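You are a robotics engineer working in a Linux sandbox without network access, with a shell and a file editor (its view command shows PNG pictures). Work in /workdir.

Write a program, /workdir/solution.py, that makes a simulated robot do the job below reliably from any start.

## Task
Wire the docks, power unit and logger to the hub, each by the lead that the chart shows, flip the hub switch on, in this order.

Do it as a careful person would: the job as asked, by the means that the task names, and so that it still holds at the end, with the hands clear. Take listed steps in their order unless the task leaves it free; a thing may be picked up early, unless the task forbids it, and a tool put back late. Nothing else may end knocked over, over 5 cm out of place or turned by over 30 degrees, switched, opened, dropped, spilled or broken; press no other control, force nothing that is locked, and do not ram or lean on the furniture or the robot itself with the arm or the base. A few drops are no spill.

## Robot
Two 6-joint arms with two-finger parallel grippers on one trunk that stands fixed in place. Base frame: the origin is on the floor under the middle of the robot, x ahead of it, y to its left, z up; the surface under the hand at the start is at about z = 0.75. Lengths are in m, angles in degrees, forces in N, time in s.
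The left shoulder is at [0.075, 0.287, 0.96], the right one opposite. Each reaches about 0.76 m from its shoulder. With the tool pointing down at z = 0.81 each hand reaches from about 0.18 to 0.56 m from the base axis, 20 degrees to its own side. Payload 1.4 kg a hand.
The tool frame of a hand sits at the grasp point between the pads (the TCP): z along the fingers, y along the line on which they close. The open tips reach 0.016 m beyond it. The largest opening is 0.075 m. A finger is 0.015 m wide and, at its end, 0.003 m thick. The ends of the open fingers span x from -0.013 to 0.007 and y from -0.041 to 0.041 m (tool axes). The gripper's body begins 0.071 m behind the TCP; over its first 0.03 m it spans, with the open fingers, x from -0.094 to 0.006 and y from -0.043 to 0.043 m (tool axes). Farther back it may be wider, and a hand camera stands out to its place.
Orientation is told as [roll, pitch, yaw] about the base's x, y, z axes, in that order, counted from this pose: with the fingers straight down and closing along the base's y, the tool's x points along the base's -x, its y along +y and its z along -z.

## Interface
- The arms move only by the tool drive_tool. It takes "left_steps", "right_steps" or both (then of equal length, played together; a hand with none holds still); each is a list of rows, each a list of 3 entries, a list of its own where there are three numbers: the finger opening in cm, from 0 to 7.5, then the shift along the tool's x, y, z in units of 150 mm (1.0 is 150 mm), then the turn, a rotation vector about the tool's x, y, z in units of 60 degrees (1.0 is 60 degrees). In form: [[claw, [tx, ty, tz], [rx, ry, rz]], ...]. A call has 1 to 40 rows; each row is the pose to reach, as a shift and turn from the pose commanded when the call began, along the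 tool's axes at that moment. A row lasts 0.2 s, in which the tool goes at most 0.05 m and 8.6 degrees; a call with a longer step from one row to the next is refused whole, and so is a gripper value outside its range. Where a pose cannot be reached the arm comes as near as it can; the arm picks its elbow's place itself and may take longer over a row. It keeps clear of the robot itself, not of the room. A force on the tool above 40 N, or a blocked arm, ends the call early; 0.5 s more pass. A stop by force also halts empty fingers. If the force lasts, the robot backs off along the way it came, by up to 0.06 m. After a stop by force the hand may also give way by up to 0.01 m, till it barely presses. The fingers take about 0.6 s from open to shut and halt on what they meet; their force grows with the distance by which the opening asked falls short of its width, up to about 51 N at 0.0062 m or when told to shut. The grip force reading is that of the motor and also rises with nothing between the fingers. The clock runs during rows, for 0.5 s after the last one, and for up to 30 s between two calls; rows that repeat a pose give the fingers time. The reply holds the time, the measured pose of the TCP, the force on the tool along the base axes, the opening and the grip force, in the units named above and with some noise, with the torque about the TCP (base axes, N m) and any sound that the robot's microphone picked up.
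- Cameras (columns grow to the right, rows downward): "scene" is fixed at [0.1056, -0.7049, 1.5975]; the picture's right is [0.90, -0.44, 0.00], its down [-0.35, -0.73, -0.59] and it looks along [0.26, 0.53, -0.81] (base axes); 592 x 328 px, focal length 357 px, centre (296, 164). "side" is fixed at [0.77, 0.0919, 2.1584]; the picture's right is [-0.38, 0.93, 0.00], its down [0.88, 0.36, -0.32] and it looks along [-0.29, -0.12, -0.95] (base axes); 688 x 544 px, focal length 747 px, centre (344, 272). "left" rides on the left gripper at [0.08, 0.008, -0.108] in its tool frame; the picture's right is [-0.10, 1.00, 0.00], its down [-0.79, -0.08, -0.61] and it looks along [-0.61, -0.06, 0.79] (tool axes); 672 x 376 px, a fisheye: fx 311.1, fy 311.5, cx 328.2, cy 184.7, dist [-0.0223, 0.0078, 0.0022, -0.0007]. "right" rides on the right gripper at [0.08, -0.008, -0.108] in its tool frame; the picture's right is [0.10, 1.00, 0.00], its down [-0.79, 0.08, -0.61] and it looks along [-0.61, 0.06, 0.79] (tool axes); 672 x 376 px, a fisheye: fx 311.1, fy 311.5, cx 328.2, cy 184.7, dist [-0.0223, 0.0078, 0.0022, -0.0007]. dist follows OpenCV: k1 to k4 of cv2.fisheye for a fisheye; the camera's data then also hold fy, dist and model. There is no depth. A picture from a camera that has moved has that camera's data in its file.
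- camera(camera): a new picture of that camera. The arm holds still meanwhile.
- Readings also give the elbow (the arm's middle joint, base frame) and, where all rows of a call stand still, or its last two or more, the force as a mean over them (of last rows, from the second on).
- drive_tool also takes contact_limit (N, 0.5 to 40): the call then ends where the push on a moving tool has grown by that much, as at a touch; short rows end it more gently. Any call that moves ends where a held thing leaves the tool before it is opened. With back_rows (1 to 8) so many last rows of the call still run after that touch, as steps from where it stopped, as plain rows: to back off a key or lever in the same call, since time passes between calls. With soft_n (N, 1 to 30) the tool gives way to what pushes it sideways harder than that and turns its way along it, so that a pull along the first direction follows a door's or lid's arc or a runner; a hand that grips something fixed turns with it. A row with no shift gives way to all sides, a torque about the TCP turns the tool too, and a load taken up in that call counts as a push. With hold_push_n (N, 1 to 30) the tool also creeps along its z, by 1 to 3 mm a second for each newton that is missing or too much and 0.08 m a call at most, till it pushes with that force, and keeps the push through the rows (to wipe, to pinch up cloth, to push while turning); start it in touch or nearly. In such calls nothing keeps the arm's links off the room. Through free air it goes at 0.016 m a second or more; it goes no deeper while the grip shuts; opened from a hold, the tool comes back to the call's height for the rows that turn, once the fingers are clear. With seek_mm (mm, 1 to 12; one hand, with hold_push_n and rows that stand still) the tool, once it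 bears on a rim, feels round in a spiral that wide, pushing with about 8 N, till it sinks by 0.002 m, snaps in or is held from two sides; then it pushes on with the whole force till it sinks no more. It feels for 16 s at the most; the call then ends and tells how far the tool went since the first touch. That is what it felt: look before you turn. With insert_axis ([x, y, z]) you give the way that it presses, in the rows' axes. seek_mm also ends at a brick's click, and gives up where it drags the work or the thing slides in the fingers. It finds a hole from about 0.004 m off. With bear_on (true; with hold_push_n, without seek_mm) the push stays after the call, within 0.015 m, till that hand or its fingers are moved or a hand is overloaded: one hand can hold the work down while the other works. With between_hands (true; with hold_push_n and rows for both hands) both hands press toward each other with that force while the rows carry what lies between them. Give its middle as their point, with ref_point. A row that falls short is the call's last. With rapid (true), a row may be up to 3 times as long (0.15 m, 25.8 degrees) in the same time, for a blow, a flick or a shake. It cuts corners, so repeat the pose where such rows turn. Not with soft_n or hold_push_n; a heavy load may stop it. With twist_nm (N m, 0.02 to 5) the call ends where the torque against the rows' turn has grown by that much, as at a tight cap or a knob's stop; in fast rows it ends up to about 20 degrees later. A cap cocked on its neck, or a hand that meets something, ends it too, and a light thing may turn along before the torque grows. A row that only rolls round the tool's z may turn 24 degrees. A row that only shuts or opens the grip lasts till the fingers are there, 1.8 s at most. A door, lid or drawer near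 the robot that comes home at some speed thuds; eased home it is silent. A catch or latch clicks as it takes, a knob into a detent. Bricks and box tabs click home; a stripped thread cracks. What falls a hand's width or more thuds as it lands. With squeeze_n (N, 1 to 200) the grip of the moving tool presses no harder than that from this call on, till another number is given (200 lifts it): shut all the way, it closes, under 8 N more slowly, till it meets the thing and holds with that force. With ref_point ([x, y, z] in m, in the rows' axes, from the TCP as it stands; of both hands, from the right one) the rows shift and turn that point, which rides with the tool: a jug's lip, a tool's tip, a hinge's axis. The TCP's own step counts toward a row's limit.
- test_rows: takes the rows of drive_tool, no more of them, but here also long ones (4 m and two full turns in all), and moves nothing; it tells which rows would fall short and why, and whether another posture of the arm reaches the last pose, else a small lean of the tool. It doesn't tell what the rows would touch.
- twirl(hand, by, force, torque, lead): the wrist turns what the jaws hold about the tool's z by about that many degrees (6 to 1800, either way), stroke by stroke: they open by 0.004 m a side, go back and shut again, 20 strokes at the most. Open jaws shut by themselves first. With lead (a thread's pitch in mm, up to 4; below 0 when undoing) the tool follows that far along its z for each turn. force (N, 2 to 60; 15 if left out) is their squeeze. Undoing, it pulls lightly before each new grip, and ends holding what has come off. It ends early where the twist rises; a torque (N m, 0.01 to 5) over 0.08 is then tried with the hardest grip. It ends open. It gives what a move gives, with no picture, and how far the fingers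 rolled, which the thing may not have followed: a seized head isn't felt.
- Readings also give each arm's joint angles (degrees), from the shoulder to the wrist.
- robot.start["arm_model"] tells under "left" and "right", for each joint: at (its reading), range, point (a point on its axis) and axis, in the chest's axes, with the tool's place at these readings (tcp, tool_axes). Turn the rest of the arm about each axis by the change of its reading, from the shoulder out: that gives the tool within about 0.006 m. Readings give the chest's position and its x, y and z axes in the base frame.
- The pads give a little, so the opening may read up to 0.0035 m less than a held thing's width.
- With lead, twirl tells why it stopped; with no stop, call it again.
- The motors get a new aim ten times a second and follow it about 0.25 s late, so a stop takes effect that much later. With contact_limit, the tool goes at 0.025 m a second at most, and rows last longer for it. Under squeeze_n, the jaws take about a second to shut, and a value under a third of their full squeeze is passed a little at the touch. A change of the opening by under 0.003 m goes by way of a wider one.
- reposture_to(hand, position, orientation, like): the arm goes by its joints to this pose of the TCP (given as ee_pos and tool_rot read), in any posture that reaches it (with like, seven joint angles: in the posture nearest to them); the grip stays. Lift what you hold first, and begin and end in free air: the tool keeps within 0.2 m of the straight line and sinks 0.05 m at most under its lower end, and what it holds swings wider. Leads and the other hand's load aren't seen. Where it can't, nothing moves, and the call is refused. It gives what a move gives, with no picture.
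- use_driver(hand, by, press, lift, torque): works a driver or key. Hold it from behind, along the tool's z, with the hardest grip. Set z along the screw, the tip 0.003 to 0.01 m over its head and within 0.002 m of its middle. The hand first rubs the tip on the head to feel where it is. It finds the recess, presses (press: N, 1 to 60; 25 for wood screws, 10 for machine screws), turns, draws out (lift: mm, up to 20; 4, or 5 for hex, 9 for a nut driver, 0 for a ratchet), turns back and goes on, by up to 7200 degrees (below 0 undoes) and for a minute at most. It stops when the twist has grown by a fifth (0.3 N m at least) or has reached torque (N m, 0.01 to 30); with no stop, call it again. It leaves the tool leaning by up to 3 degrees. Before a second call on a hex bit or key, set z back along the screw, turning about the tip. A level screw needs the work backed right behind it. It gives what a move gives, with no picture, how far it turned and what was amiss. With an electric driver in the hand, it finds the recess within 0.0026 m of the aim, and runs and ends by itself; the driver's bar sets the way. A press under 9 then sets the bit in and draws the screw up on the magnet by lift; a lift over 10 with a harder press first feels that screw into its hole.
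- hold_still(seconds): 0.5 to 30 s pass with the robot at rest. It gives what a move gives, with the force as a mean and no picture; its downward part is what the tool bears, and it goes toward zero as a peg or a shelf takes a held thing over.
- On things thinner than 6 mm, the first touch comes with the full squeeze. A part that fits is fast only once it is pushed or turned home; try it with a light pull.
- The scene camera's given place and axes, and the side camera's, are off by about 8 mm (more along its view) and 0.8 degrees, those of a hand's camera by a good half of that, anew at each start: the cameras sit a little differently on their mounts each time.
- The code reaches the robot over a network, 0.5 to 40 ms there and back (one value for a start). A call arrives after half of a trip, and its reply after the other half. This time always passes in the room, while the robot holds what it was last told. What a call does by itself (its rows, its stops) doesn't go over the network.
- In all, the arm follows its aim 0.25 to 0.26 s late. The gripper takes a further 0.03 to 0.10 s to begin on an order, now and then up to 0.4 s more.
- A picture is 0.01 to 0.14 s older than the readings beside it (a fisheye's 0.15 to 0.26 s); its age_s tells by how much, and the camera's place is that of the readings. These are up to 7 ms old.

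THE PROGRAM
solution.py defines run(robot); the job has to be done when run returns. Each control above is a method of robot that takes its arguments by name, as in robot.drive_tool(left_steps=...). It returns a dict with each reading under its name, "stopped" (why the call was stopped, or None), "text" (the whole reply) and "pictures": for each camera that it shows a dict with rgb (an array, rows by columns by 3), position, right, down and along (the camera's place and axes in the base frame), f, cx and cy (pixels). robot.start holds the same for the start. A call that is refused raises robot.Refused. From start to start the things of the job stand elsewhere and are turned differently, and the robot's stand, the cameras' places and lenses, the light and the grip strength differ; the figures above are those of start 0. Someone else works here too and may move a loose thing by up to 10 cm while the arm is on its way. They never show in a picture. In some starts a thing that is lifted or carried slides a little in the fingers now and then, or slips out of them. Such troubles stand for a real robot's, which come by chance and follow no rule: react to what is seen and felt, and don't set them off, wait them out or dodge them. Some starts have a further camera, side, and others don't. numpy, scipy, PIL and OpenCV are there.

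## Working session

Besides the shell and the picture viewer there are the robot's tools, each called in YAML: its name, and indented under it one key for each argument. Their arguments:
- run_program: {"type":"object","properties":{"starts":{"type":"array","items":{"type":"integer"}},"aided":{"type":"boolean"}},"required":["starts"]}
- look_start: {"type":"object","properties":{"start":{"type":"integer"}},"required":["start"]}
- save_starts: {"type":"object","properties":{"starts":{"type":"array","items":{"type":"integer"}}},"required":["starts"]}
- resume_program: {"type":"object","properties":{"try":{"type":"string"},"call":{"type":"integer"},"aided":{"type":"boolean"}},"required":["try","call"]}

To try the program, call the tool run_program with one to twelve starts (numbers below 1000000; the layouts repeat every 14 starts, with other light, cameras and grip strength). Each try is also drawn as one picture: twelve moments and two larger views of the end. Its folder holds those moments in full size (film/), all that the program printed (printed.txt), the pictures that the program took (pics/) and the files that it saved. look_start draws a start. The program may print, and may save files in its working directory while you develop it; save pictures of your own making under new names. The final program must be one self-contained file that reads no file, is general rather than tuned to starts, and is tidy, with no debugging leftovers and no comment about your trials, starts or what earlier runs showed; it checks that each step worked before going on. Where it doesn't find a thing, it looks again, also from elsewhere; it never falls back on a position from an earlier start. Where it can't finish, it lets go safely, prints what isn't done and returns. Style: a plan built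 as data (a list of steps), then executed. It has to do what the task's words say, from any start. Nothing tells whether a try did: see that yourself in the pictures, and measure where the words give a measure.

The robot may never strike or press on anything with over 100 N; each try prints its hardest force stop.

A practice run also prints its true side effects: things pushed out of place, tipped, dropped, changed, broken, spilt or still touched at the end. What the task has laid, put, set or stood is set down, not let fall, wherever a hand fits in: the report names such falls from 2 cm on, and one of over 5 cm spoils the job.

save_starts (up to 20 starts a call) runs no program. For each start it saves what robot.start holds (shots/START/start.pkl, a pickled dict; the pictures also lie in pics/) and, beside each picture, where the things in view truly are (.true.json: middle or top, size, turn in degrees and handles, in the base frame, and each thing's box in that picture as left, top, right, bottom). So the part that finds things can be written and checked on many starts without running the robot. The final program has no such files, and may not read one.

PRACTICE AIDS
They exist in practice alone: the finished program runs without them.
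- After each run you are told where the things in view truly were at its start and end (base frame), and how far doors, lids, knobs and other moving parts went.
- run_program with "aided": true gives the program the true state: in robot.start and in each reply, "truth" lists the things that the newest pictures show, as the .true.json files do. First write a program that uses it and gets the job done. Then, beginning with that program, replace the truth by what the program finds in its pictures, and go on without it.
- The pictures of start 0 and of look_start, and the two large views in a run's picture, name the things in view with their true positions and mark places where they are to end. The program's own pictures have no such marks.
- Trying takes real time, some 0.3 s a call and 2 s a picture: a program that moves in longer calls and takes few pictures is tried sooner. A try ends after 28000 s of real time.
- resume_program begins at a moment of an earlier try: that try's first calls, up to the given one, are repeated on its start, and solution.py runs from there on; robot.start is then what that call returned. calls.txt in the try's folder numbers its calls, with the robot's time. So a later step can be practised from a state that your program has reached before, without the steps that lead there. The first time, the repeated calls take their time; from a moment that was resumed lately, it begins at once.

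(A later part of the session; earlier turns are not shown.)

```bash
cd /workdir && cat src/e_arm.py
```

```text
# ---------------------------------------------------------------- the arms

JOINT_LOW = np.array([-148, -88, 2, -88, 20, -118.0])
JOINT_HIGH = np.array([173, 118, 175, 88, 160, 118.0])
STIFFNESS = np.array([80, 80, 80, 11, 10, 10.0])
SHOULDER = {hand: np.array([0.06, 0.3 * SIDE[hand], 0.96]) for hand in HANDS}
UPPER_ARM, FOREARM, WRIST = 0.264, np.array([0.245, 0, 0.06]), 0.074
WRIST_TO_TCP = np.array([0.044, 0, 0.1663])
LINK_MASS = np.array([1.5, 1.0, 0.47, 0.4, 0.75])
LENS = np.array([0.08, 0, -0.108])
PAD = np.array([-0.002, 0, 0.008])
GAZE = np.array([-0.37, 0, 0.93])
FINGERTIP = np.array([0.0056, 0.0016, 0.0124])
TRUNK = np.array([[-0.2, -0.41, 0.795, 0.147, 0.41, 0.845], [-0.04, -0.04, 0, 0.04, 0.04, 2],
                  [0, 0.26, 0.8, 0.1, 0.34, 1], [0, -0.34, 0.8, 0.1, -0.26, 1]])
OPEN = 0.075


def chain(hand, q):
    """The joints' points and axes, and the tool's pose, at the joint angles q."""
    s, q = SIDE[hand], np.moveaxis(q, -1, 0)
    frame, points, axes = Pose(np.broadcast_to(SHOULDER[hand], q.shape[1:] + (3,))), [], []
    for axis, angle, link in ((-s * Z, q[0], 0.02 * X), (Y, q[1], UPPER_ARM * Z), (Y, q[2] - 90, FOREARM),
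                              (Y, q[3], WRIST * X), (s * Z, q[4] - 90, 0 * X), (-s * X, q[5], 0 * X)):
        points.append(frame.p)
        axes.append(frame.R @ axis)
        turn = frame.R @ about(axis, angle)
        frame = Pose(frame.p + turn @ link, turn)
    turn = frame.R @ np.column_stack([-Z, Y, X])
    return np.stack(points, -2), np.stack(axes, -2), Pose(frame.p + turn @ WRIST_TO_TCP, turn)


def joints_for(hand, tool):
    """The joint angles for a tool pose, and the length by which the arm could reach farther."""
    s = SIDE[hand]
    x, y, z = np.moveaxis(tool @ -WRIST_TO_TCP - SHOULDER[hand], -1, 0)
    heading = np.arctan2(y, x)
    R = spin(-heading[..., None] * Z) @ tool.R
    swing, pitch = np.arcsin(np.clip(R[..., 1, 2], -1, 1)), np.arctan2(-R[..., 2, 2], R[..., 0, 2])
    out, up = np.hypot(x, y) - 0.02 - WRIST * np.cos(pitch), z + WRIST * np.sin(pitch)
    a, b, span = UPPER_ARM, norm(FOREARM), np.hypot(out, up)
    elbow = np.arccos(np.clip((span ** 2 - a * a - b * b) / (2 * a * b), -1, 1))
    upper = np.arctan2(up, out) + np.arctan2(b * np.sin(elbow), a + b * np.cos(elbow))
    fore = upper - elbow - np.arctan2(FOREARM[2], FOREARM[0])
    rolled = spin(-swing[..., None] * Z) @ spin(-pitch[..., None] * Y) @ R
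    roll = np.arctan2(rolled[..., 1, 0], -rolled[..., 2, 0])
    q = np.stack([-s * heading, np.pi / 2 - upper, upper - fore, pitch + fore, np.pi / 2 + s * swing, -s * roll], -1)
    return np.degrees(q), a + b - span


def gravity_torques(points, axes, tool):
    centres = np.stack([points[..., 1:3, :].mean(-2), points[..., 2:4, :].mean(-2), points[..., 4, :],
                        points[..., 4, :], tool @ [-0.04, 0, -0.11]], -2)
    moments = np.cross(centres[..., None, :, :] - points[..., None, :], -9.81 * Z) * LINK_MASS[:, None]
    return (np.triu(np.ones((6, 5)), -1) * dot(moments, axes[..., None, :])).sum(-1)


class Calibration:
    """Where a hand truly is on the bench, learned from what its camera sees of the devices.

    The terms: the camera's shift and turn on its mount, each joint's offset, each joint's sag
    for a newton metre, and the shift and turn of the arm's foot.
    """

    SPREAD = np.array([0.004, 0.004, 0.007] + [0.007] * 3 + [0.03] * 6 + [1e-6, 0.001, 0.002, 0.006, 0.006, 1e-6]
                      + [0.07, 0.07, 0.004] + [0.003, 0.003, 0.015])
    SLACK = np.diag([0.0004 ** 2] * 3 + [0.0015 ** 2] * 3)

    def __init__(self, hand, mount):
        self.hand, self.mount = hand, mount
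        self.terms = np.zeros(len(self.SPREAD))
        self.covariance = np.diag(self.SPREAD ** 2)
        self.sightings, self.tips = [], (np.zeros((0, len(self.terms))), np.zeros(0))

    def foot(self):
        """The base frame as this arm has it, on the bench."""
        root, turn = SHOULDER[self.hand], spin(self.terms[21:])
        return Pose(root - turn @ root + self.terms[18:21] - WORK_AREA, turn)

    def lens(self):
        """The camera's pose in the tool's frame."""
        return self.mount @ Pose(self.terms[:3], spin(self.terms[3:6]))

    def misreading(self, q):
        return np.degrees(self.terms[6:12] + self.terms[12:18] * gravity_torques(*chain(self.hand, q)))

    def tool(self, q):
        """The true pose at the joint readings q."""
        return self.foot() @ chain(self.hand, q + self.misreading(q))[2]

    def joints(self, tool):
        """The joint readings at a true pose."""
        q = joints_for(self.hand, self.foot().inv() @ tool)[0]
        return q - self.misreading(q)

    def room(self, tool):
        """Degrees left to the nearest limit of a joint, or of the reach."""
        q, spare = joints_for(self.hand, self.foot().inv() @ tool)
        q = q - np.degrees(self.terms[6:12])
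        return np.minimum(np.minimum(q - JOINT_LOW, JOINT_HIGH - q).min(-1), 700 * spare)

    def camera(self, q):
        """The camera's true pose, and how it changes with the terms."""
        points, axes, tool = chain(self.hand, q)
        torques = gravity_torques(points, axes, tool)[..., None, :]
        camera, foot = self.tool(q) @ self.lens(), self.foot()
        points, axes = foot @ points, axes @ foot.R.T
        levers = camera.p[..., None, :] - points
        slope = np.zeros(q.shape + self.terms.shape)
        slope[..., :3, :3] = slope[..., 3:, 3:6] = camera.R
        slope[..., 6:12] = np.concatenate([np.cross(axes, levers), axes], -1).swapaxes(-1, -2)
        slope[..., 12:18] = slope[..., 6:12] * torques
        slope[..., 18:] = np.eye(6)
        slope[..., :3, 21:] = np.cross(np.eye(3), levers[..., :1, :]).swapaxes(-1, -2)
        return camera, slope

    def learn(self, q, camera, information):
        doubt = np.linalg.inv(0.5 * information + np.eye(6)) + self.SLACK
        self.sightings.append((q, camera, np.linalg.inv(doubt)))
        self.solve()

    def learn_tips(self, pictures, gap):
        """Ties the camera to the fingertips, which stay dark in all its pictures while the rest changes."""
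        light, picture = np.exp(np.max([picture.log.mean(-1) for picture in pictures], 0)), pictures[0]
        tips = (FINGERTIP + gap / 2 * Y) * [[1, 1, 1], [1, -1, 1]]
        expected, found = picture.project(tips, self.lens()), []
        for x, y in np.rint(expected).astype(int) - 14:
            patch = cv2.resize(light[y:y + 29, x:x + 29], None, fx=4, fy=4, interpolation=cv2.INTER_CUBIC)
            dark = patch < (np.percentile(patch, 5) + np.percentile(patch[:40], 30)) / 2
            labels = cv2.connectedComponents(dark.astype(np.uint8))[1]
            rows, columns = np.nonzero(labels == np.bincount(labels[dark]).argmax())
            found.append(np.array([columns[rows < rows.min() + 8].mean(), rows.min()]) / 4 + [x, y] - 0.375)
        miss = (found - expected).ravel()
        note('tips', miss.round(1))  #D
        if np.abs(miss).max() < 10 and np.abs(miss[:2] - miss[2:]).max() < 4:
            moved = (self.lens() @ Pose().nudged(1e-5 * np.eye(6))).inv() @ tips
            slope = np.zeros((4, len(self.terms)))
            slope[:, :6] = (picture.project(moved, Pose()) - expected).reshape(6, 4).T / 1e-5
            self.tips = slope / 0.8, (miss + slope @ self.terms) / 0.8
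            self.solve()

    def solve(self):
        tip_slope, tip_places = self.tips
        prior = np.diag(self.SPREAD ** -2.0) + tip_slope.T @ tip_slope
        postures, cameras, weights = zip(*self.sightings)
        postures, cameras, weights = np.array(postures), Pose.join(cameras), np.array(weights)
        for _ in range(3):
            model, slope = self.camera(postures)
            miss = model.minus(cameras)
            surprise = np.einsum("ni,nij,nj->n", miss, weights, miss) * (len(postures) > 4)
            weighted = slope.swapaxes(1, 2) @ weights / (1 + surprise / 30)[:, None, None]
            self.covariance = np.linalg.inv((weighted @ slope).sum(0) + prior)
            pull = np.einsum("nij,nj->i", weighted, miss) + prior @ self.terms - tip_places @ tip_slope
            self.terms = self.terms - self.covariance @ pull


class Hand:
    """A hand's shape in its tool frame at one opening: fingers, body, motor and camera."""

    END = ((0.007, 0.016, 0.003), (-0.007, 0.016, 0.003), (-0.013, 0.013, 0.003))
    SEEN_END = ((0.002, 0.0155, 0.002), (-0.006, 0.0155, 0.002))
    KINK = ((0.006, -0.01, 0.006), (-0.028, -0.01, 0.005))
    ROOT = ((0.007, -0.058, 0.028), (-0.07, -0.058, 0.02))

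    def __init__(self, gap):
        def fingers(profile, spacing):
            return [Solid([[x, s * (gap / 2 + y), z] for x, z, thick in profile for y in (0, thick)], spacing)
                    for s in (1, -1)]

        camera = np.vstack([box_corners(LENS - [0.008, 0.018, 0.026], LENS + [0.02, 0.018, 0.006]),
                            box_corners((-0.012, -0.004, -0.124), (-0.01, 0.004, -0.114))])
        rest = fingers(self.KINK + self.ROOT, 0.025) + [
            Solid(box_corners((-0.097, -0.046, -0.1), (0.008, 0.046, -0.058)), 0.035),
            Solid(box_corners((-0.075, -0.032, -0.2), (-0.012, 0.032, -0.1)), 0.05), Solid(camera, 0.04)]
        self.solids = fingers(self.END + self.KINK, 0.007) + rest
        self.seen = fingers(self.SEEN_END + self.KINK, 0.01) + rest
        self.points = np.concatenate([solid.points for solid in self.solids])
        self.sides = np.repeat([1, -1, 1, -1, 0, 0, 0], [len(solid.points) for solid in self.solids])[:, None]
        self.balls = np.array([[x, s * y, z, radius] for s in (1, -1) for x, y, z, radius in (
            (-0.004, gap / 2 + 0.002, 0.004, 0.013), (-0.015, gap / 2 + 0.004, -0.022, 0.021),
            (-0.028, gap / 2 + 0.008, -0.048, 0.028), (-0.018, 0.022, -0.08, 0.033), (-0.072, 0.022, -0.08, 0.033))]
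            + [[-0.044, 0, -0.125, 0.04], [-0.044, 0, -0.17, 0.042], [0.03, 0, -0.12, 0.02], [0.085, 0, -0.117, 0.028]])

    def distance(self, points):
        return np.min([solid.distance(points) for solid in self.solids], 0)


@lru_cache(None)
def hand_of_millimetres(gap):
    return Hand(gap / 1000)


def hand_shape(gap):
    return hand_of_millimetres(round(1000 * gap))


class Arm:
    """One arm. Poses are true ones on the bench; aim is the commanded pose as the robot reads it."""

    WRIST_BALLS = [11, 14, 15, 16, 17, 18]

    def __init__(self, rig, hand):
        self.rig, self.hand = rig, hand
        self.aim, self.opening = self.read, min(self.gap, OPEN)
        self.load, self.sag, self.resting = None, np.zeros(6), False
        self.model = Calibration(hand, self.read.inv() @ Picture(rig.robot.start["pictures"][hand]).given)

    def reading(self, name):
        return self.rig.readings[f"{self.hand}_{name}"]

    @property
    def read(self):
        turn = Rotation.from_euler("xyz", self.reading("tool_rot"), degrees=True).as_matrix()
        return Pose(self.reading("ee_pos"), turn @ DOWN)

    @property
    def gap(self):
        return self.reading("finger_gap")

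    @property
    def q(self):
        return joints_for(self.hand, self.read)[0]

    @property
    def aim_q(self):
        return joints_for(self.hand, self.aim)[0]

    @property
    def pose(self):
        return self.model.tool(self.q)

    @property
    def other(self):
        return self.rig.arms[OTHER[self.hand]]

    def rows(self, reads):
        steps = self.aim.inv() @ reads
        return {self.hand + "_steps": [[100 * self.opening, list(p / 0.15), list(turn / 60)]
                                       for p, turn in zip(steps.p, np.degrees(rotvec(steps.R)))]}

    def drive(self, postures, step=0.04, **options):
        """Goes through these joint postures, each in one row or more; returns what the robot said."""
        rows, last = [], self.aim_q
        for q in postures:
            path = chain(self.hand, np.linspace(last, q, 9))[2]
            change = path[1:].minus(path[:-1])
            count = int(8 * max(norm(change[:, :3]).max() / step, np.degrees(norm(change[:, 3:]).max()) / 8)) + 1
            rows += list(np.linspace(last, q, count + 1)[1:])
            last = q
        said, self.resting = "", False
        for first in range(0, len(rows), 40):
            reads = chain(self.hand, np.array(rows[first:first + 40]))[2]
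            reply = self.rig.call("drive_tool", **self.rows(reads), **options)
            said += reply["text"]
            if reply["stopped"] or "out of reach" in reply["text"]:
                self.aim = self.read
                note('SHORT', extra(reply))  #D
                raise Trouble(f"the {self.hand} arm did not get there: {reply['stopped'] or 'out of reach'}")
            self.aim = reads[-1]
        return said

    def balls(self, q):
        """Balls that cover the hand and the arm: their middles and radii."""
        joints, _, tool = chain(self.hand, q + np.degrees(self.model.terms[6:12]))
        hand = hand_shape(max(self.opening, 0.012)).balls
        links = [joints[..., a, :] + share * (joints[..., a + 1, :] - joints[..., a, :])
                 for a, share in ((3, 0), (2, 0.75), (2, 0.5), (2, 0.25), (2, 0), (1, 0.5), (1, 0))]
        middles = np.concatenate([tool @ hand[:, :3], np.stack(links, -2)], -2)
        return self.model.foot() @ middles, np.concatenate([hand[:, 3], np.full(len(links), 0.045)])

    def crowding(self, q):
        """A cost for nearing the robot's trunk and the standing leads."""
        middles, radii = self.balls(q)
        trunk = (box_distance(self.model.foot().inv() @ middles, TRUNK) - radii)[..., :-3].min(-1)
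        snag = np.maximum(0.01 + radii - ball_distance(middles, self.rig.cords, 0), 0).max(-1)
        return 5 * (np.maximum(0.025 - trunk, 0) / 0.025) ** 3 + 60 * snag

    def risk(self, q, alone=False):
        """A cost for nearing anything; over 10 is a touch."""
        middles, radii = self.balls(q)
        gaps = np.minimum(middles[..., 2], box_distance(middles, self.rig.boxes))
        if not alone:
            gaps = np.minimum(gaps, ball_distance(middles, *self.other.balls(self.other.q)))
        return 10 * (np.maximum(0.03 - (gaps - radii).min(-1), 0) / 0.03) ** 3 + self.crowding(q)

    def travel(self, tool):
        """Goes to a pose through free air, by the best of many ways."""
        start, goal, count = self.aim_q, self.model.joints(tool), 100
        shares = (RANDOM.uniform(0, 0.5, (count, 2)) + [0, 0.5])[..., None]
        detour = RANDOM.normal([-0.02, 0, 0.05], 0.05, (count, 1, 3)) + RANDOM.normal(0, 0.025, (count, 2, 3))
        vias = self.model.tool(start + shares * (goal - start))
        vias = vias.shifted(detour * np.linspace(0, 1.5, count)[:, None, None])
        ways = np.concatenate([np.tile(start, (count, 1, 1)), self.model.joints(vias), np.tile(goal, (count, 1, 1))], 1)
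        path = np.linspace(ways[:, :-1], ways[:, 1:], 7, axis=2).reshape(count, -1, 6)
        risks, tools = self.risk(path), self.model.tool(path)
        if self.load:
            risks = risks + self.load.strain(tools @ self.load.pose)
        lengths = norm(np.diff(tools.p, axis=1)) + 0.002 * np.abs(np.diff(path, axis=1)).max(-1)
        worst = risks.max(1) - risks[0, [0, -1]].max()
        costs = (lengths * (3 + 10 * risks[:, 1:])).sum(1) + worst + 99 * (self.model.room(vias).min(1) < 1)
        best = costs.argmin()
        note(self.hand, 'travel', mm(tool.p), best, round(costs[best], 1), risks[best, [0, -1]].round(1), round(risks[best].max(), 1))  #D
        if worst[best] > 1 and risks[best].max() > 10:
            raise Trouble(f"the {self.hand} arm has no free way")
        self.drive([*ways[best, 1:], *self.shaken(goal)[3:]], 0.03 if self.load else 0.04)
        self.sag = np.zeros(6)

    def viewpoint(self, target, distance, liking, alone):
        """The cost and pose of the best free place to see the target from; liking judges lines of sight."""
        count = 2500
        turns = tool_axes(RANDOM.uniform(-150, 150, count), RANDOM.uniform(-40, 70, count))
        farther, aside = RANDOM.uniform(0, 0.8, count) ** 2, RANDOM.normal(0, 0.12, count)
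        gaze = unit(GAZE + aside[:, None] * Y) * distance * (1 + farther[:, None])
        tools = Pose(target - (turns @ (LENS + gaze)[..., None])[..., 0], turns)
        keep = self.model.room(tools) > 4
        if not keep.any():
            return np.inf, None
        tools, other = tools[keep], self.other.pose.inv()
        q, sights = self.model.joints(tools), unit(target - tools @ LENS)
        blocked = hidden(np.tile(target, (len(q), 1)), tools @ LENS, self.rig.boxes) + (not alone) * np.any(
            [solid.hit(other @ target, -sights @ other.R.T) < distance for solid in hand_shape(self.other.gap).seen], 0)
        costs = (self.risk(q, alone) + 5 * blocked + 0.005 * np.abs(q - self.aim_q).max(-1) - liking(sights)
                 + 3 * (farther + aside ** 2)[keep] + 0.3 * np.abs(tools.x[:, 1]))
        return costs.min(), tools[costs.argmin()]

    @staticmethod
    def shaken(q, shake=1.0):
        """Postures that die away round q, so that the joints' friction lets them come to rest there."""
        return [q + shake * size * np.array([1, 1, 1, 2, 2, 2]) for size in (0.5, -0.4, 0.3, -0.2, 0.1, 0)]

    def line(self, end, spacing=0.015):
        start = self.model.tool(self.aim_q)
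        change = end.minus(start)
        shares = np.linspace(0, 1, int(norm(change[:3]) / spacing) + 2)[1:, None]
        return list(self.model.joints(start.nudged(shares * change)))

    def slide(self, tool, step=0.02):
        """Goes straight to a pose."""
        return self.drive(self.line(tool, step), 1.1 * step)

    def settle(self, tool, within=0.001, shake=1.0, point=PAD, tries=4):
        """Brings a point of the tool to rest as at this pose, making up for the joints' sag and friction."""
        goal, errors = self.model.joints(tool), []
        for k in range(tries):
            q = goal + self.sag
            self.drive(self.line(self.model.tool(q)) + self.shaken(q, shake), 0.02)
            errors.append(mm(self.pose @ point - tool @ point))  #D
            if norm(self.pose @ point - tool @ point) < within:
                break
            self.sag = np.clip(self.sag + 0.7 * (goal - self.q), -2.5, 2.5)
        note(self.hand, 'settle', *errors, self.sag.round(2))  #D

    def pressing(self, tool, point, force):
        """The postures to command so that a point of the tool presses with this force."""
        q = self.model.joints(tool)
        points, axes, _ = chain(self.hand, q)
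        foot = self.model.foot()
        levers = (tool @ point)[..., None, :] - foot @ points
        return q + np.degrees(np.cross(axes @ foot.R.T, levers) @ force / STIFFNESS)

    def can_reach(self, tools):
        """Asks the robot whether the arm gets through these poses."""
        way = np.vstack([np.linspace(self.aim_q, self.model.joints(tools[0]), 4)[1:-1], self.model.joints(tools)])
        reply = self.rig.call("test_rows", **self.rows(chain(self.hand, way)[2]))
        return "no clear posture" not in reply["text"]

    def rest(self):
        """Goes out of the way, to its own side."""
        tool = self.model.foot() @ Pose([0.3, 0.46 * SIDE[self.hand], 0.97], tool_axes(10 * SIDE[self.hand], 5))
        if not self.resting:
            self.travel(tool)
        self.resting = True

    def grip(self, opening):
        self.opening = opening
        self.drive([self.aim_q] * 2)
        return self.gap

    def look(self):
        """A picture from the hand's camera, placed on the bench as well as the devices allow."""
        picture = Picture(self.rig.call("camera", camera=self.hand)["pictures"][self.hand])
        q = joints_for(self.hand, picture.given @ self.model.mount.inv())[0]
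        guess, slope = self.model.camera(q)
        picture.pose = guess
        for solid in hand_shape(self.gap).seen[:5]:
            picture.cover(solid, self.model.tool(q), ["black"], 0.001)
        for solid in hand_shape(self.other.gap).seen:
            picture.cover(solid, self.other.pose, ["black"], 0.001)
        doubt = slope @ self.model.covariance @ slope.T + 4 * self.model.SLACK
        stage = min((len(self.model.sightings) + 2) // 3, 2)
        starts = guess.nudged(RANDOM.multivariate_normal(np.zeros(6), doubt, 30) * (np.arange(30) > 0)[:, None])
        if stage == 0:
            match_bench(picture, doubt)
            starts = Pose().nudged(RANDOM.normal(size=(60, 6)) * ([0.002] * 3 + [0.025] * 2 + [0.005])) @ picture.pose
        fits = []
        for picture.pose in starts[:2] if stage == 2 else starts:
            fits.append((*fit_camera(picture, guess, doubt, [10, 7, 5, 4, 3, 2, 2][stage:]), picture.pose))
        agree, share, information, picture.pose = max(fits, key=lambda fit: fit[0])
        picture.quality = agree, round(share, 2)  #D
        picture.guess = guess  #D
        if agree >= (60, 50, 25)[stage] and share > (0.72, 0.62, 0.5)[stage]:
            pull = np.linalg.solve(doubt, picture.pose.minus(guess))
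            alone = picture.pose.nudged(np.linalg.solve(information + np.linalg.inv(20 * doubt), pull))
            self.model.learn(q, alone, information)
        else:
            picture.pose = guess
        picture.tool = picture.pose @ self.model.lens().inv()
        for box, colours in zip(self.rig.boxes, self.rig.paints):
            picture.cover(box_solid(*box), Pose(), colours, 0.001)
        return picture


class Rig:
    """The robot with its newest readings."""

    def __init__(self, robot):
        self.robot, self.readings = robot, dict(robot.start)
        self.arms = {hand: Arm(self, hand) for hand in HANDS}
        self.boxes, self.paints, self.cords = FIXTURES, FIXTURE_PAINT, np.array([[0, 0, -1.0]])

    def call(self, name, **arguments):
        try:
            reply = getattr(self.robot, name)(**arguments)
        except self.robot.Refused as refusal:
            raise Trouble(f"{name} was refused: {refusal}")
        self.readings.update(reply)
        return reply
```

```bash
cd /workdir && cat src/f_plan.py
```

```text
# ---------------------------------------------------------------- choosing grips
# A plug lies flat but goes in upright, and a hand cannot lean that far at the table. So it is
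# mostly passed from hand to hand: one holds the front of its body, the other the rear.
# A grip is the tool's pose in the plug's frame.

SLANTS = np.repeat([35, 45, 58, 72, 90, 108, 123, -52, -70, -90, -115], 4)
TURNS = about(Z, np.tile([0, 90, 180, 270], len(SLANTS) // 4)) @ about(Y, -SLANTS)
STATIONS = np.arange(-0.031, 0.004, 0.002)
PAD_OUTLINE = ConvexHull([corner[:2] for corner in Hand.END + Hand.KINK]).equations
STAND_OFF = 0.06
PLAY = 0.013
HANDOVER_COST = 2.0


def grip_gap(plug, grips):
    return np.where(np.abs(grips.y[..., 0]) > 0.75, *plug.size)


def contact(plug, grips):
    """Points on the two sides that face the pads, in the tool's frame, and which of them the pads cover."""
    across, along = np.meshgrid(np.linspace(-0.42, 0.42, 6), np.linspace(-BODY + 0.0005, -0.0005, 25))
    sides = [np.stack([s + 0 * across, across], -1) for s in (0.5, -0.5)]
    wide, thin = (np.concatenate([np.dstack([side[..., ::order] * plug.size, along]).reshape(-1, 3) for side in sides])
                  for order in (1, -1))
    points = grips.inv() @ np.where((np.abs(grips.y[..., 0]) > 0.75)[..., None, None], wide, thin)
    return points, (points[..., ::2] @ PAD_OUTLINE[:, :2].T + PAD_OUTLINE[:, 2]).max(-1) < 0


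def weakness(plug, grips):
    """A cost for the pads covering little of the plug, and for bending its lead."""
    covered = contact(plug, grips)[1]
    share = covered.reshape(covered.shape[:-1] + (2, -1)).mean(-1).min(-1)
    area = share * BODY * np.sqrt(0.009 * (plug.size.sum() - grip_gap(plug, grips)))
    slant = degrees_between(grips.z, Z)
    return np.where(area > 35e-6, (70e-6 / (area + 1e-9)) ** 2 + (np.maximum(60 - slant, 0) / 30) ** 2, np.inf)


def hand_points(tools, gaps):
    shape = hand_shape(0)
    return tools @ (shape.points + shape.sides * Y * np.asarray(gaps)[..., None, None] / 2)


def above_table(tools, openings):
    """The tool poses, lifted as far as needed to keep the fingers out of the table."""
    tips = tools @ (np.array([[x, s, z] for x, z, _ in Hand.END + Hand.KINK for s in (0.5, -0.5)])
                    * np.stack(np.broadcast_arrays(1, np.asarray(openings) + 0.004, 1), -1)[..., None, :])
    return tools.shifted(np.maximum(-tips[..., 2].min(-1), 0)[..., None] * Z)


def clearance(tools, gaps, boxes):
    """The hand's distance from the table and the devices, less what its turn may be off by."""
    points, lever = hand_points(tools, gaps), norm(hand_shape(0).points - PAD)
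    above = np.where(lever > 0.04, points[..., 2], 1)
    return (np.minimum(above, box_distance(points, boxes[boxes[:, 5] > 0.01])) - 0.04 * lever).min(-1)


def hands_apart(plug, one, two):
    """The least distance between two hands on one plug, while either comes or goes; two holds many grips."""
    least = np.inf
    for still, moving in ((one, two), (two, one)):
        shut, other = (float(np.ravel(grip_gap(plug, grip))[0]) - 0.001 for grip in (still, moving))
        for gap, back in ((other, 0), (other + PLAY, 0), (other + PLAY, 0.015), (other + PLAY, 0.04)):
            between = still.inv() @ moving.backed(back)
            for place, a, b in ((between, shut, gap), (between.inv(), gap, shut)):
                points = (place @ hand_shape(b).points).astype(np.float32)
                least = np.minimum(least, (hand_shape(a).distance(points) - 0.05 * norm(points - PAD)).min(-1))
    return least


def squeeze(apart):
    return np.where(apart > 0.0005, (np.maximum(0.004 - apart, 0) / 0.002) ** 2, np.inf)


def cramp(room):
    return np.where(room > 3, (8 / np.maximum(room, 3)) ** 2, np.inf)


class Load:
    """A plug to be put into a socket. anchor is where its lead's other end is fast, pose where it is in a hand."""

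    def __init__(self, rig, colour, plug, socket, anchor):
        self.rig, self.colour, self.plug, self.socket, self.anchor = rig, colour, plug, socket, anchor
        self.seats = Pose(SOCKETS[socket], about(Z, np.arange(0, 360, 15 if plug.round else 180)) @ DOWN)
        self.pose = None

    def strain(self, poses):
        """A cost for the plug nearing anything, and for its lead getting taut."""
        middles = poses @ MIDDLE
        near = 0.04 - np.minimum(middles[..., 2], box_distance(middles, self.rig.boxes))
        cost = 10 * (np.maximum(near, 0) / 0.025) ** 3
        if self.anchor is not None:
            span = norm(poses @ (CORD_END - 0.025 * Z) - self.anchor - 0.025 * Z) + 0.05
            cost = cost + 10 * (np.maximum(span - CORD + 0.04, 0) / 0.04) ** 2
        return cost


class Planner:
    """Finds the cheapest chain of grips from where a plug is to its socket."""

    def __init__(self, rig):
        self.rig, self.blocks = rig, {}
        self.places = Pose(RANDOM.uniform([-0.2, -0.15, 0.09], [-0.05, 0.22, 0.22], (5000, 3)),
                           Rotation.random(5000, random_state=RANDOM).as_matrix())
        self.grips = Pose(STATIONS[:, None] * Z - (TURNS @ PAD)[:, None], TURNS[:, None])
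        self.reach = {hand: np.array([self.hold_cost(arm, self.places @ grip) for grip in self.grips[:, len(STATIONS) // 2]])
                      for hand, arm in rig.arms.items()}

    @staticmethod
    def hold_cost(arm, tools):
        """The cost of a hand being at these poses, and of backing away from them."""
        cost = cramp(np.minimum(arm.model.room(tools), arm.model.room(tools.backed(STAND_OFF))))
        fine = np.isfinite(cost)
        for back in (0, STAND_OFF):
            cost[fine] += 0.5 * arm.risk(arm.model.joints(tools[fine].backed(back)), alone=True)
        return cost

    def picks(self, arm, load, pose, pictures):
        """Ways to pick the plug up: cost, row and column of the grip, tool pose and opening."""
        plug, count = load.plug, 12000
        rows, columns = RANDOM.choice(np.flatnonzero(np.abs(SLANTS) > 50), count), RANDOM.integers(len(STATIONS), size=count)
        level = Pose.from_axes(pose.p, np.cross(Z, pose.z) * np.sign(np.cross(Z, pose.z) @ pose.x + 1e-9), pose.z)
        pose = level if plug.round else pose
        roll = np.degrees(np.arctan2(level.x @ pose.y, level.x @ pose.x))
        rough = RANDOM.random((2, count)) < 0.4
        rolls = ((roll + 45) % 90 - 45) * RANDOM.random(count) ** 0.3 + rough[0] * RANDOM.normal(0, 14, count)
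        skews = rough[1] * RANDOM.normal(0, 25, count)
        tools = pose.turned(about(Z, skews) @ about(pose.z, rolls), MIDDLE) @ self.grips[rows, columns]
        costs = (rolls / (40 if plug.round else 16)) ** 2 + (skews / 18) ** 2 + cramp(arm.model.room(tools))
        keep = np.flatnonzero(np.isfinite(costs) & (tools.z[:, 2] < -0.4) & (np.abs(tools.y[:, 2]) < 0.6))[:2500]
        rows, columns, costs, tools = rows[keep], columns[keep], costs[keep], tools[keep]
        points, covered = contact(plug, pose.inv() @ tools)
        plays = RANDOM.choice([0.007, 0.01, 0.015], len(keep))
        openings = 2 * (np.abs(points[..., 1]) * covered).max(1) + plays
        tools = above_table(tools, openings)
        costs = costs + (0.015 - plays) / 0.008 + weakness(plug, pose.inv() @ tools) + self.hold_cost_near(arm, tools, openings)
        landing = np.array([[x, s, 0.013] for x in (-0.012, -0.003, 0.006) for s in (-0.5, -0.38, 0.38, 0.5)])
        spots = tools @ (landing * np.stack([1 + 0 * plays, openings + 0.005, 1 + 0 * plays], -1)[:, None])
        others = [[picture.sample(picture.project(spots), picture.likeness(colour)) for picture in pictures]
                  for colour in DOCK_Y if colour != load.colour]
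        return costs + np.min(others, 1).max(0).sum(-1), rows, columns, tools, openings

    def hold_cost_near(self, arm, tools, gaps):
        """As hold_cost, for a hand that works close to the table or the devices."""
        cost = cramp(np.minimum(arm.model.room(tools), arm.model.room(tools.backed(STAND_OFF))))
        fine = np.isfinite(cost)
        tools, gaps = tools[fine], np.broadcast_to(gaps, cost.shape)[fine]
        room = np.minimum(clearance(tools, gaps, self.rig.boxes), clearance(tools.backed(0.02), gaps, self.rig.boxes))
        cost[fine] += (np.where(room > -0.001, (np.maximum(0.005 - room, 0) / 0.003) ** 2, np.inf)
                       + arm.crowding(arm.model.joints(tools)) + 0.3 * arm.risk(arm.model.joints(tools.backed(STAND_OFF)), alone=True))
        return cost

    def seatings(self, arm, load, grips, weak):
        """For each grip: the cost of putting the plug in with it, and the best way round for the plug."""
        costs = np.full((len(load.seats),) + weak.shape, np.inf)
        slants = np.degrees(np.arctan2(grips.x[..., 2], grips.z[..., 2]))
        usable = np.isfinite(weak) & (slants > 22) & (slants < 68)
        for k, seat in enumerate(load.seats):
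            tools = seat @ grips[usable]
            costs[k][usable] = (self.hold_cost_near(arm, tools, grip_gap(load.plug, grips[usable]) + 0.009)
                                + cramp(arm.model.room(tools.shifted(0.04 * Z))) + ((slants[usable] - 42) / 20) ** 2)
        return costs.min(0), costs.argmin(0)

    def block(self, plug, grips, one, two):
        """The cost of nearness between the hands, for all stations of two rows of grips."""
        key = plug.name, one, two
        if key not in self.blocks or len(TURNS) in key:
            count = len(STATIONS)
            shifts = np.arange(1 - count, count)
            apart, far = np.zeros(len(shifts)), np.abs(shifts) > 3
            apart[far] = hands_apart(plug, grips[one, 0], grips[two, 0].shifted(0.002 * shifts[far, None] * Z))
            self.blocks[key] = squeeze(apart)[np.arange(count) - np.arange(count)[:, None] + count - 1]
        return self.blocks[key]

    def meeting(self, giver, load, grips, rough, detour):
        """The best pose of the plug for passing it between these two grips, and its cost."""
        twists = RANDOM.normal(size=(8, 30, 6)) * ([0.02] * 3 + [0.15] * 3)
        places = Pose.join([self.places[np.argsort(rough)[:30]].nudged(twists * np.linspace(0, 1, 8)[:, None, None])])
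        costs, balls = detour(places), []
        for arm, grip in zip((giver, giver.other), grips):
            costs = costs + self.hold_cost(arm, places @ grip)
            balls.append([arm.balls(arm.model.joints(places @ grip.backed(back))) for back in (0, STAND_OFF)])
        for one, two in ((0, 0), (0, 1), (1, 0)):
            for (middles, radii), others in ((balls[0][one], balls[1][two]), (balls[1][two], balls[0][one])):
                gap = (ball_distance(middles[:, Arm.WRIST_BALLS], *others) - radii[Arm.WRIST_BALLS]).min(-1)
                costs = costs + 3 * (np.maximum(0.035 - gap, 0) / 0.03) ** 3
        return costs.min(), places[costs.argmin()]

    def plan(self, load, pose, holder=None, pictures=()):
        """The next move for a plug at this pose, lying or held: a dict with the arm and what it needs."""
        plug, arms, middle = load.plug, self.rig.arms, len(STATIONS) // 2
        held = load.pose.inv() if holder else self.grips[0, middle]
        extra = held.shifted((STATIONS - STATIONS[middle])[:, None] * Z)
        grips = Pose(np.concatenate([self.grips.p, extra.p[None]]), np.concatenate([self.grips.R, extra.R[None]]))
        weak = weakness(plug, grips)
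        weak[-1] = np.where((np.arange(len(STATIONS)) == middle) & bool(holder), min(weak[-1, middle], 4), np.inf)
        if holder:
            starts = {holder.hand: (weak[-1, [middle]], [-1], [middle])}
        else:
            starts = {hand: self.picks(arm, load, pose, pictures) for hand, arm in arms.items()}

        def detour(places):
            turns = places.angle_to(pose) + np.min([places.angle_to(seat) for seat in load.seats], 0)
            return load.strain(places) + (turns / 200) ** 2 + 4 * norm(places.p - pose.p) + 2 * norm(places.p - load.seats.p[0])

        reach = {hand: np.vstack([self.reach[hand], self.hold_cost(arm, self.places @ held)]) for hand, arm in arms.items()}
        detours = detour(self.places)
        meets = {"left": np.array([(row + detours + reach["right"]).min(1) for row in reach["left"]])}
        meets["right"] = meets["left"].T
        covered = contact(plug, grips)[1].reshape(weak.shape + (2, 25, 6)).any((2, 4))
        rear, front = covered.argmax(-1), 24 - covered[..., ::-1].argmax(-1)
        ahead = rear[:, :, None, None] > front
        near = np.where(ahead | ahead.transpose(2, 3, 0, 1), np.float32(0), np.float32(np.inf))
        seatings = {hand: self.seatings(arm, load, grips, weak) for hand, arm in arms.items()}
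        checked = {}
        for _ in range(150):
            to_go = [{hand: seatings[hand][0] for hand in HANDS}]
            for _ in range(2):
                to_go.append({hand: ((near + (to_go[-1][OTHER[hand]] + weak).astype(np.float32)).min(3)
                                     + meets[hand][:, None]).min(2) + HANDOVER_COST for hand in HANDS})
            totals = {(passes, hand): start[0] + to_go[passes][hand][start[1], start[2]]
                      for passes in range(3) for hand, start in starts.items() if len(start[0])}
            if not totals or min(total.min() for total in totals.values()) > 40:
                break
            passes, first = min(totals, key=lambda key: totals[key].min())
            choice, fresh, chain = totals[passes, first].argmin(), False, []
            hand, row, column = first, starts[first][1][choice] % len(weak), starts[first][2][choice]
            for left in range(passes - 1, -1, -1):
                onward = to_go[left][OTHER[hand]] + weak + meets[hand][row][:, None]
                after = np.unravel_index((near[row, column] + onward).argmin(), weak.shape)
                key = (row, after[0])[::SIDE[hand]]
                if key not in checked:
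                    fresh, block = True, self.block(plug, grips, row, after[0])
                    near[row, :, after[0]], near[after[0], :, row] = block, block.T
                    meets["left"][key], checked[key] = self.meeting(
                        arms[hand], load, (grips[row, column], grips[after]),
                        detours + reach[hand][row] + reach[OTHER[hand]][after[0]], detour)
                chain.append({"place": checked[key], "grips": grips[after[0]], "station": after[1], "onward": onward[after[0]]})
                chain[-1]['say'] = (hand, (np.r_[SLANTS, 0][row], row % 4, mm(STATIONS[column])), (SLANTS[after[0]], after[0] % 4, mm(STATIONS[after[1]])), near[row, column][after].round(1), meets[hand][row, after[0]].round(1), weak[after].round(1))  #D
                hand, (row, column) = OTHER[hand], after
            if not fresh:
                move = {"arm": arms[first], "passes": chain, "seat": load.seats[seatings[hand][1][row, column]]}
                if not holder:
                    move.update(tool=starts[first][3][choice], opening=starts[first][4][choice])
                note('plan', first, passes, round(totals[passes, first].min(), 1), 'start', round(starts[first][0][choice], 1), 'seat', round(seatings[hand][0][row, column], 1), len(checked), *[str(c['say']).replace('np.float64', '').replace('np.int64', '').replace('np.float32', '') for c in chain])  #D
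                return move
        raise Trouble(f"no way was found to bring the {load.colour} plug to its socket")
```

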